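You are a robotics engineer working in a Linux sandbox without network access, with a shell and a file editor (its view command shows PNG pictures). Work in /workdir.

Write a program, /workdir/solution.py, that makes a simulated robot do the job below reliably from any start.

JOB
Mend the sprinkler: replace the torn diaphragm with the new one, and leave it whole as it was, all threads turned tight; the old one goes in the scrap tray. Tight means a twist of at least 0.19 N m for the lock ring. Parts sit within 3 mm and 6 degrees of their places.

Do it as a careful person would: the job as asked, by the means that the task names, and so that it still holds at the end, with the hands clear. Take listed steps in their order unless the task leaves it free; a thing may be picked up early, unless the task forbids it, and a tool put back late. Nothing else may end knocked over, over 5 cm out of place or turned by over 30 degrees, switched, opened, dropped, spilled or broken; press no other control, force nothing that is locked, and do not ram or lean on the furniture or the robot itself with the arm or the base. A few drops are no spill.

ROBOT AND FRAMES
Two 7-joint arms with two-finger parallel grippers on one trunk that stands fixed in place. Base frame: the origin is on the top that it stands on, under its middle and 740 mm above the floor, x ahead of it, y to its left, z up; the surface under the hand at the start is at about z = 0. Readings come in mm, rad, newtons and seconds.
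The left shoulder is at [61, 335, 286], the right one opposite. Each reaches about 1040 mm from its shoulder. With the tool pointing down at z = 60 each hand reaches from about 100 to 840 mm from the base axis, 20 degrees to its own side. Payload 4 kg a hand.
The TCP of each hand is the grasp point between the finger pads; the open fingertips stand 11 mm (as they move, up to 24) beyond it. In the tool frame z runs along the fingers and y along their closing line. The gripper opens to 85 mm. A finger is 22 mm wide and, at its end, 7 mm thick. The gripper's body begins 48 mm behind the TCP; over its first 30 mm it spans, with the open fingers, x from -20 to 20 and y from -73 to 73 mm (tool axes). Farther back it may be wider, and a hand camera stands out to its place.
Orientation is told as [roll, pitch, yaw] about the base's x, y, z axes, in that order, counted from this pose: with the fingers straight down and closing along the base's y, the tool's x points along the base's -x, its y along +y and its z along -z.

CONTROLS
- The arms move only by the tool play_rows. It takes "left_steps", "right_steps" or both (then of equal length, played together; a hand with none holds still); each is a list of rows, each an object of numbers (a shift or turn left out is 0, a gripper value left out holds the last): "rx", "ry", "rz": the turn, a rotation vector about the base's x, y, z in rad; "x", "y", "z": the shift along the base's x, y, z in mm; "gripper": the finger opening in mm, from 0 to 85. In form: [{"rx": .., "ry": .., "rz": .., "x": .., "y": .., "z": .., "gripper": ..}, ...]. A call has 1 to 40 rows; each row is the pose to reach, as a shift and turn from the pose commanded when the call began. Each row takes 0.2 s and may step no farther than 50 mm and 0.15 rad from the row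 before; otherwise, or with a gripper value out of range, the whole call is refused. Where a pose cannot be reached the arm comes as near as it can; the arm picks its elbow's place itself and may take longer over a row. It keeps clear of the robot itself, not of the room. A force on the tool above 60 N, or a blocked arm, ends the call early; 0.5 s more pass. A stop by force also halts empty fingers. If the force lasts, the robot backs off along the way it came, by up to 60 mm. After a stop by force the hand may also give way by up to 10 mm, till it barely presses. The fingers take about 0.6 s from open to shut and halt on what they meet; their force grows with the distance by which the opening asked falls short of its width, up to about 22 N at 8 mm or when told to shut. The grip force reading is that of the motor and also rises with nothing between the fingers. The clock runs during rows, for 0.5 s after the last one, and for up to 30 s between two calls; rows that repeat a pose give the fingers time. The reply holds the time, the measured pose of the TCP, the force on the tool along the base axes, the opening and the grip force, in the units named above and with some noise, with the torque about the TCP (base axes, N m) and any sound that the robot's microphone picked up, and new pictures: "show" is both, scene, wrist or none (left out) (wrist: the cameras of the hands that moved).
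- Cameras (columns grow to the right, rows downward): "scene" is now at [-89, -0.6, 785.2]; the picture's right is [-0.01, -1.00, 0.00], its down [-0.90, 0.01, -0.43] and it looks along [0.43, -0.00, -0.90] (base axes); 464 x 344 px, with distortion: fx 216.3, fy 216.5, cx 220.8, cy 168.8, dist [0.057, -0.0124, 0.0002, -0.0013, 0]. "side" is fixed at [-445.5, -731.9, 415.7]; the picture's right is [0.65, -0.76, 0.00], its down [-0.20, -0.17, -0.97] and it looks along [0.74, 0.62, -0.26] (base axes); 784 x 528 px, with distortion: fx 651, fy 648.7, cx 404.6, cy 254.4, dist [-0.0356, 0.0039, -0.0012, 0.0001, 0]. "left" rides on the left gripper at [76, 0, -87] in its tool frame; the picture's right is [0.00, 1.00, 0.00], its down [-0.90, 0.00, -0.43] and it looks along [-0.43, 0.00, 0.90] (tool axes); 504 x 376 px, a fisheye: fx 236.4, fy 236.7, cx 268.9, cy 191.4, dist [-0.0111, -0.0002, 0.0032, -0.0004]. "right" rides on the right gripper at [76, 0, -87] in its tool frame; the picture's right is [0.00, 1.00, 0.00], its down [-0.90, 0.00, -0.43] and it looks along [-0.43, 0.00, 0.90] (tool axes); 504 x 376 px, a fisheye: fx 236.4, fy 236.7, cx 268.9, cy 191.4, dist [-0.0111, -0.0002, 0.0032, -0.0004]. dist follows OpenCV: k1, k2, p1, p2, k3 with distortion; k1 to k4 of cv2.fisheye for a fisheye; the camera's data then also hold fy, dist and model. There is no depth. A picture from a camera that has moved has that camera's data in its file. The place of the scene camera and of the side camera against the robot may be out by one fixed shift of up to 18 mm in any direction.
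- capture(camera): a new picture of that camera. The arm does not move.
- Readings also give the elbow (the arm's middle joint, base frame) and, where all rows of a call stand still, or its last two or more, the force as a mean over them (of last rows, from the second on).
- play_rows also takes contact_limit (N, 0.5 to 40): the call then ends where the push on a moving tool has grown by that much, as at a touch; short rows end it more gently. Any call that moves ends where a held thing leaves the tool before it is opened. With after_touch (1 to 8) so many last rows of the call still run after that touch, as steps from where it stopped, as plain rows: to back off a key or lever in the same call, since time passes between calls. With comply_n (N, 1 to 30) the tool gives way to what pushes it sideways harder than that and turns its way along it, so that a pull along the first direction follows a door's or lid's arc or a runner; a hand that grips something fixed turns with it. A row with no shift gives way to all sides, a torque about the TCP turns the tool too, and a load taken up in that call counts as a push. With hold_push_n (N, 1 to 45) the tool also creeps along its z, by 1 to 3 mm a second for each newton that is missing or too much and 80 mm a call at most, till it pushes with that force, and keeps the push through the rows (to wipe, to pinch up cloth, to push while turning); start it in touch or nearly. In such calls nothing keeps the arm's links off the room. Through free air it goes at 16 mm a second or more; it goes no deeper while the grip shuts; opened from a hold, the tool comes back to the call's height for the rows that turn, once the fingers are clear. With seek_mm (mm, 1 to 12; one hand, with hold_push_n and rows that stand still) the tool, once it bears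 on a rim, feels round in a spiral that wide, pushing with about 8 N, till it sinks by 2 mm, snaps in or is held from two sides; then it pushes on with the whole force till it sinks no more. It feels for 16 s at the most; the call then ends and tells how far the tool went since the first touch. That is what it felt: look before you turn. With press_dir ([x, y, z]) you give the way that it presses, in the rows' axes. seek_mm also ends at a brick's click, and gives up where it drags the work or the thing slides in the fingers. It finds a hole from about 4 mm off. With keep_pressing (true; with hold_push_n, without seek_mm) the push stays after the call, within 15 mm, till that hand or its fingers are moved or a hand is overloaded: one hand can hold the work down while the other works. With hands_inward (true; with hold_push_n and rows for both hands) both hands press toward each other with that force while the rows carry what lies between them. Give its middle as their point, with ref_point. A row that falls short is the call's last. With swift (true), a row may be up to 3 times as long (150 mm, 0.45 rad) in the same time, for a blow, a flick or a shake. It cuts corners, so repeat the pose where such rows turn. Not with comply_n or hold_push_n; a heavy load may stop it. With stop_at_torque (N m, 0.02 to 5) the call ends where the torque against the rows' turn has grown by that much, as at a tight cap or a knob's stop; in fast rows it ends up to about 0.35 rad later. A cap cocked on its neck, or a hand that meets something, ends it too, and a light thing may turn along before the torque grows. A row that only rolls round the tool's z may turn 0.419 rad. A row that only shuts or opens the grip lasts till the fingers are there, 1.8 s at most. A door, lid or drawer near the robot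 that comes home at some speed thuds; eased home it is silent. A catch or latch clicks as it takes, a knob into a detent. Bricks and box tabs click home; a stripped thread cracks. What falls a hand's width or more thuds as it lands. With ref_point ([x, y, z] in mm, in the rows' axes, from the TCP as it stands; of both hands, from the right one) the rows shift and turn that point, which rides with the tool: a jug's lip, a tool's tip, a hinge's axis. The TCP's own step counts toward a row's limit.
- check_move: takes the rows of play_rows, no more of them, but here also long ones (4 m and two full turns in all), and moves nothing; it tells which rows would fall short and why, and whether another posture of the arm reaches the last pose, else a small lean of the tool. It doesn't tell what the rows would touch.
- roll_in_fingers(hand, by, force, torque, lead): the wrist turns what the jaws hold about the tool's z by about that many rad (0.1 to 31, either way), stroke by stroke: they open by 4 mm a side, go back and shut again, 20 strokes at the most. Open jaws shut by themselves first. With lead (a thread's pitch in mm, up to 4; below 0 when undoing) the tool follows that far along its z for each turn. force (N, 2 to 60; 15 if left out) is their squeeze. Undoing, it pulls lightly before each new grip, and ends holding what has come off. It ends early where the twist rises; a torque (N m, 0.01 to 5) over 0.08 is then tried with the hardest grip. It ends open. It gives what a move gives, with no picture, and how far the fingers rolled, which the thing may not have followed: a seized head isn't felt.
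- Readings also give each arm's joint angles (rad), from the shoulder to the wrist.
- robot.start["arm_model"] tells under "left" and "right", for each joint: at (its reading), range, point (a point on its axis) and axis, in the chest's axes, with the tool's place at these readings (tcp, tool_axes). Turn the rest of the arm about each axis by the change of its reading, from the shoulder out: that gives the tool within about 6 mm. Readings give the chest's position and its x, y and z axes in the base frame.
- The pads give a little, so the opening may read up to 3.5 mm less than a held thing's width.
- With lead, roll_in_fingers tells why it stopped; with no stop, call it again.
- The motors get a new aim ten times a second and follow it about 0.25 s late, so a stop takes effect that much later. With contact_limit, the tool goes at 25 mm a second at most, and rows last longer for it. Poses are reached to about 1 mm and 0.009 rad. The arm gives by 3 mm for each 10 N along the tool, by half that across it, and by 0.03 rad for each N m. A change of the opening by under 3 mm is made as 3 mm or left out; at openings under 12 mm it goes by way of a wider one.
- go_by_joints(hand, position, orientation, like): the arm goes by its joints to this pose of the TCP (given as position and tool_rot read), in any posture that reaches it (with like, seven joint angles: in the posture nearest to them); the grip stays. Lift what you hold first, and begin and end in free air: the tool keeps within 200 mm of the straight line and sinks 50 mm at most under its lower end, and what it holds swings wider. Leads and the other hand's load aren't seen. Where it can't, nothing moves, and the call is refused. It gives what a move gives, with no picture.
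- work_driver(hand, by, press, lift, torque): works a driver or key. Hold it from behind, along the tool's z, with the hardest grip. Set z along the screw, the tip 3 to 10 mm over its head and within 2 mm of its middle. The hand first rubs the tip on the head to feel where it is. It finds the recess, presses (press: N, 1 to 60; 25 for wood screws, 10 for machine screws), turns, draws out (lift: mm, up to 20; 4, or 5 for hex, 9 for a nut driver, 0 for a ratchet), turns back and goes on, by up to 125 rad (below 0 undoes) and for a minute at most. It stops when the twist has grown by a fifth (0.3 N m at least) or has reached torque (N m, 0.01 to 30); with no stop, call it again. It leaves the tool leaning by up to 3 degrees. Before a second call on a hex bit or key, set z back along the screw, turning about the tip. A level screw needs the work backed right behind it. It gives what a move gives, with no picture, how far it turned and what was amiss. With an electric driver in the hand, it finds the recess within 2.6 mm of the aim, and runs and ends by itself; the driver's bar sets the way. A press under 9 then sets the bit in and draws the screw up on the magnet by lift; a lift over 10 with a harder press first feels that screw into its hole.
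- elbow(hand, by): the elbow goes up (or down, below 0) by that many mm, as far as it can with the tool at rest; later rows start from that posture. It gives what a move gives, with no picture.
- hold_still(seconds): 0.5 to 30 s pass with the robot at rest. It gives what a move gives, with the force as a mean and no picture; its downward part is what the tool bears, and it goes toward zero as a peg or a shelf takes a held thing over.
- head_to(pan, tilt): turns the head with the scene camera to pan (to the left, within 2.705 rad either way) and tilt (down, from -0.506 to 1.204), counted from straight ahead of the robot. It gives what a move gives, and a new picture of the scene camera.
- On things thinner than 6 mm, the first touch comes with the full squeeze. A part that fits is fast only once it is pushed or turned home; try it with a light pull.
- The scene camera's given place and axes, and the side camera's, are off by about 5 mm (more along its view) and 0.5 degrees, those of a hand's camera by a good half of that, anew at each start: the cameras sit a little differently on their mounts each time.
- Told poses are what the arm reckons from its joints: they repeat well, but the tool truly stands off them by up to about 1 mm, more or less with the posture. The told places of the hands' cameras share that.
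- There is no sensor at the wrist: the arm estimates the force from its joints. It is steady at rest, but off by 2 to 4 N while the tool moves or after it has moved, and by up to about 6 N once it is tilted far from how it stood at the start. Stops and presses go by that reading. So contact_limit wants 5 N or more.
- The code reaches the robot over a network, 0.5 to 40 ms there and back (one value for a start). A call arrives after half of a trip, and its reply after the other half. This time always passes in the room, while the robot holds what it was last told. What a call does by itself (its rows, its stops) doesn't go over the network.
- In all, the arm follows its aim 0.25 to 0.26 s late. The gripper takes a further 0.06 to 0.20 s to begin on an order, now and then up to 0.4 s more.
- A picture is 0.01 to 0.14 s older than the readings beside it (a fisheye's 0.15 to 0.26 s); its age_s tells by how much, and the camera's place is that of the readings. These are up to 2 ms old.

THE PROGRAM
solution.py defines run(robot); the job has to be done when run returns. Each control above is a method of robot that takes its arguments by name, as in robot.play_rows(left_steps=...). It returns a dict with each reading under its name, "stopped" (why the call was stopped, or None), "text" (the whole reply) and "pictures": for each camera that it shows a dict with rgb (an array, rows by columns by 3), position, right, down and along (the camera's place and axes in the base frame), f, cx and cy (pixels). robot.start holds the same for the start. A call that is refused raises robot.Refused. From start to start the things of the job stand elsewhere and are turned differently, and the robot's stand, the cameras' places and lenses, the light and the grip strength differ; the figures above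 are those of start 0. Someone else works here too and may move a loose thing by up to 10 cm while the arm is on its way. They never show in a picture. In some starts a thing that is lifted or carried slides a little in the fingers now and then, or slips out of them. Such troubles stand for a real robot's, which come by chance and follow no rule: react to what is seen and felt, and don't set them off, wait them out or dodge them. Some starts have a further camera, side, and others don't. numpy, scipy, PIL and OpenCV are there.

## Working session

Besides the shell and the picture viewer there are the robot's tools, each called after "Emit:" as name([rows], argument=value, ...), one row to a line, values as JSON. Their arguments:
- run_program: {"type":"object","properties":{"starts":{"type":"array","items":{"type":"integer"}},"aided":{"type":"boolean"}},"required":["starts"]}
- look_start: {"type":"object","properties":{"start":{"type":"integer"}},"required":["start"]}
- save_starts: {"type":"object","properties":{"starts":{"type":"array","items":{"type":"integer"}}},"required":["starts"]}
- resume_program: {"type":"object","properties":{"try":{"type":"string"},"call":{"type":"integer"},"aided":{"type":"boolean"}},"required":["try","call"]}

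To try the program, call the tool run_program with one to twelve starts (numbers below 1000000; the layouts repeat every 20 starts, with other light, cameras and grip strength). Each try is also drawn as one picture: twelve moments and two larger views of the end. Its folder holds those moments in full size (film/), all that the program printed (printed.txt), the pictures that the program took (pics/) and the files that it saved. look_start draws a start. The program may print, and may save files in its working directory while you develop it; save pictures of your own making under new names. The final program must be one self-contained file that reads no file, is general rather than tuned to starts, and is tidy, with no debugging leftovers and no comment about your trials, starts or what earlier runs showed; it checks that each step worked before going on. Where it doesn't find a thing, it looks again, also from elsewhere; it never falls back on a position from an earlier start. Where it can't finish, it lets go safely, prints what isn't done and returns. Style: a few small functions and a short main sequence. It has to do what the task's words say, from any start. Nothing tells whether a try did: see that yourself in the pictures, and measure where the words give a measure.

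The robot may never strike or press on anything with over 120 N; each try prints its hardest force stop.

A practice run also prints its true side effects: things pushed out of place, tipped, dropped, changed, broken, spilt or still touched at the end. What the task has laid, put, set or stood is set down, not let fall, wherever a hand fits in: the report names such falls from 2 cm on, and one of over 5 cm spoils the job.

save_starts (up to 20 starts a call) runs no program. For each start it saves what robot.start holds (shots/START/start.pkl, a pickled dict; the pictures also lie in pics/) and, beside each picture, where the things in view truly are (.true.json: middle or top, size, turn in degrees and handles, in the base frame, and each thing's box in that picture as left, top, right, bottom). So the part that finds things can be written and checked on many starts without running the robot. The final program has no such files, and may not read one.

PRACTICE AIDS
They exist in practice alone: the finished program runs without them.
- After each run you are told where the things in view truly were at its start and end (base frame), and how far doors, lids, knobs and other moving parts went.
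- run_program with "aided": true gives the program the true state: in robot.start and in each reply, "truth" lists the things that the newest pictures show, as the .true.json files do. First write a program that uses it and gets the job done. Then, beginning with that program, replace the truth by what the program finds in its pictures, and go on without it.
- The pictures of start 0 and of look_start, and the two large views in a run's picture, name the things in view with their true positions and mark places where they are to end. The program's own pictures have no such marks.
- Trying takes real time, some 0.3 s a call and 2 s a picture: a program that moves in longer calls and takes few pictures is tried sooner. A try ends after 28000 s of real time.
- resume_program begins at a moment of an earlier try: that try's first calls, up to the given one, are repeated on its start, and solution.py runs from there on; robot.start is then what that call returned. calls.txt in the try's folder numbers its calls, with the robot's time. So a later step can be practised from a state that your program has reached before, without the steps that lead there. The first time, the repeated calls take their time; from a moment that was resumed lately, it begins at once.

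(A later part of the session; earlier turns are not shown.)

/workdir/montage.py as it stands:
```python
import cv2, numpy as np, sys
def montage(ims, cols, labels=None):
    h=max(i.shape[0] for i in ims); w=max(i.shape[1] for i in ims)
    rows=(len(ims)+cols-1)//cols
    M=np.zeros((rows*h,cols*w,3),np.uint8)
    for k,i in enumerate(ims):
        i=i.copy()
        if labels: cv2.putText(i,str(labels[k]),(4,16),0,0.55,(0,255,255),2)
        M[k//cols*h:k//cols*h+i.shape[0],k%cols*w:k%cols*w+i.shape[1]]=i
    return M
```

View /workdir/v/t60.png

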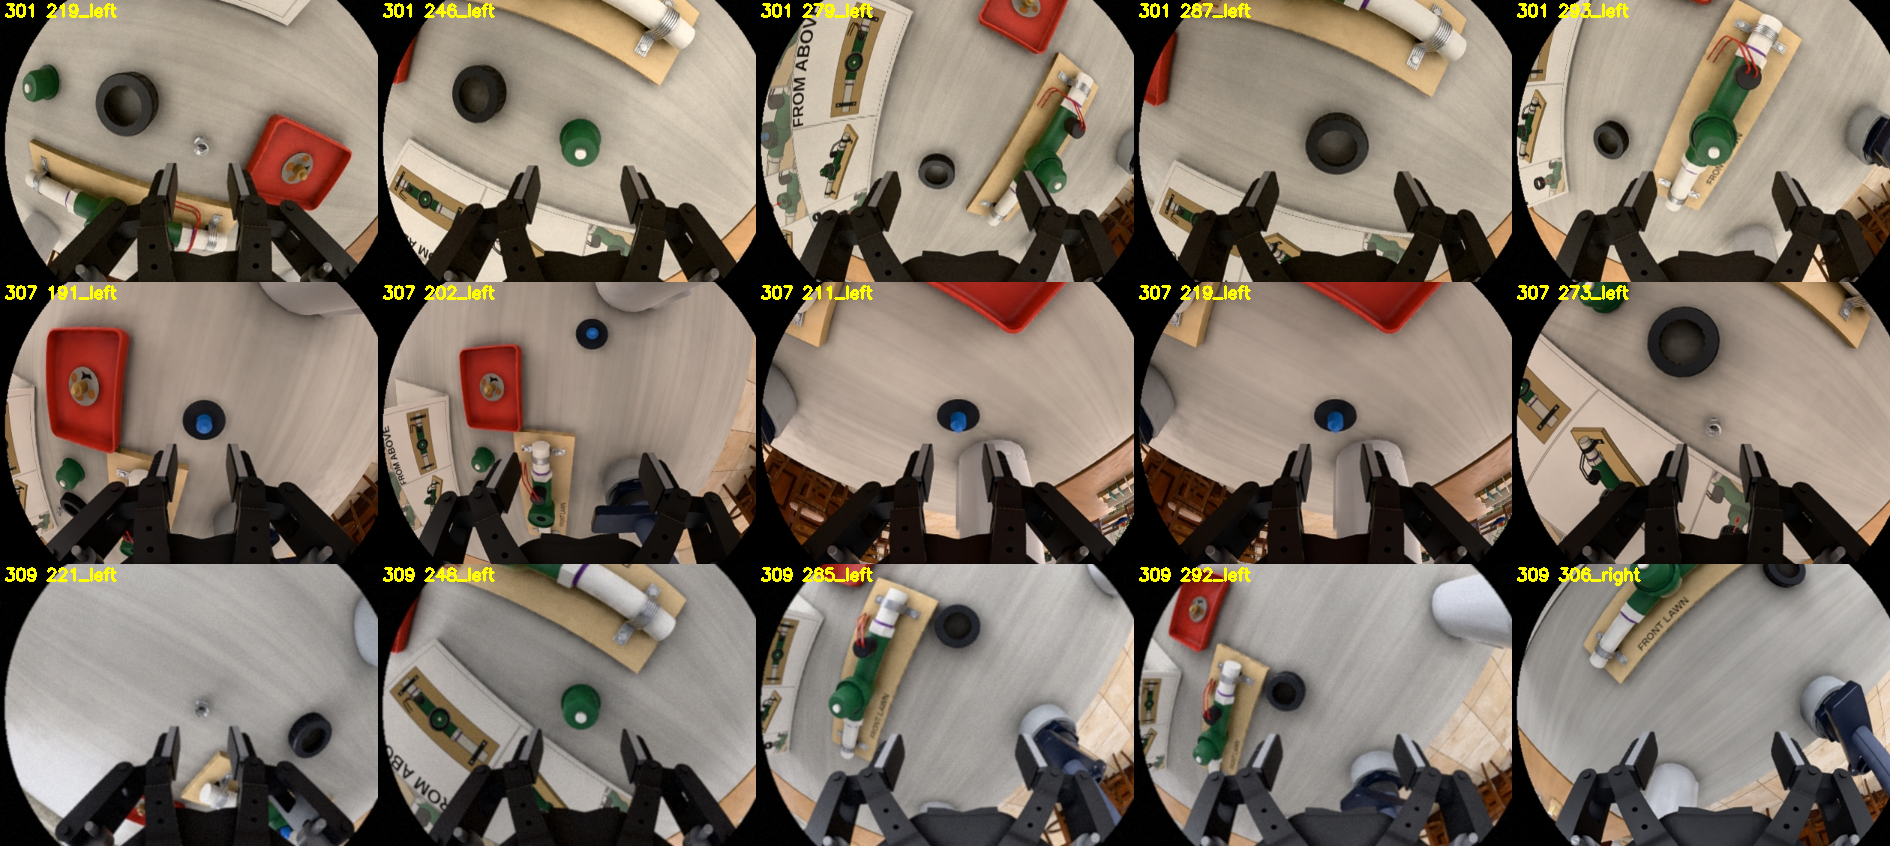

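```bash
cd /workdir && cat > t60.py <<'E'
import cv2
from montage import montage
rows=[(301,'212_left'),(301,'238_left'),(309,'213_left'),(309,'240_left'),(309,'275_left')]
ims=[];lab=[]
for s,f in rows:
    im=cv2.imread(f'runs/079_start{s}/pics/{f}.png')
    ims.append(cv2.resize(im[90:290,170:370],(340,340),interpolation=cv2.INTER_CUBIC));lab.append(f'{s} {f}')
cv2.imwrite('v/t60.png',montage(ims,5,lab))
E
python3 t60.py; cmp solution.py src/final.py && echo same; grep -nE "open\(|pickle|truth|imwrite|import " solution.py; awk 'length>120' solution.py | wc -l; python3 -m pyflakes solution.py 2>&1 | head -5
```

```text
same
6:from contextlib import suppress
7:from dataclasses import dataclass
8:from itertools import cycle, islice, product, takewhile
10:import cv2
11:import numpy as np
12:from scipy.spatial.transform import Rotation
0
python3.13: No module named pyflakes
```

View /workdir/v/t60.png

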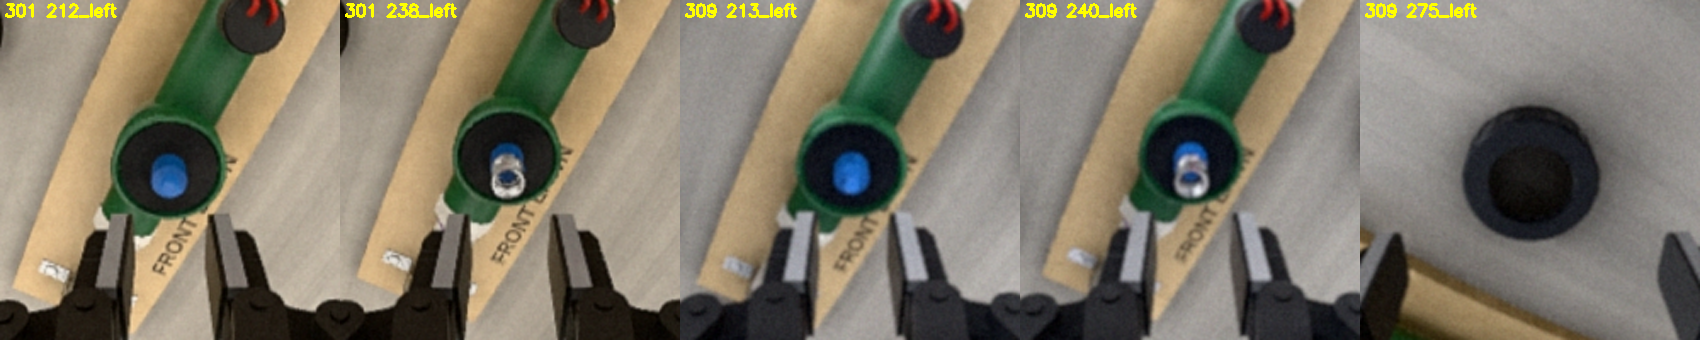

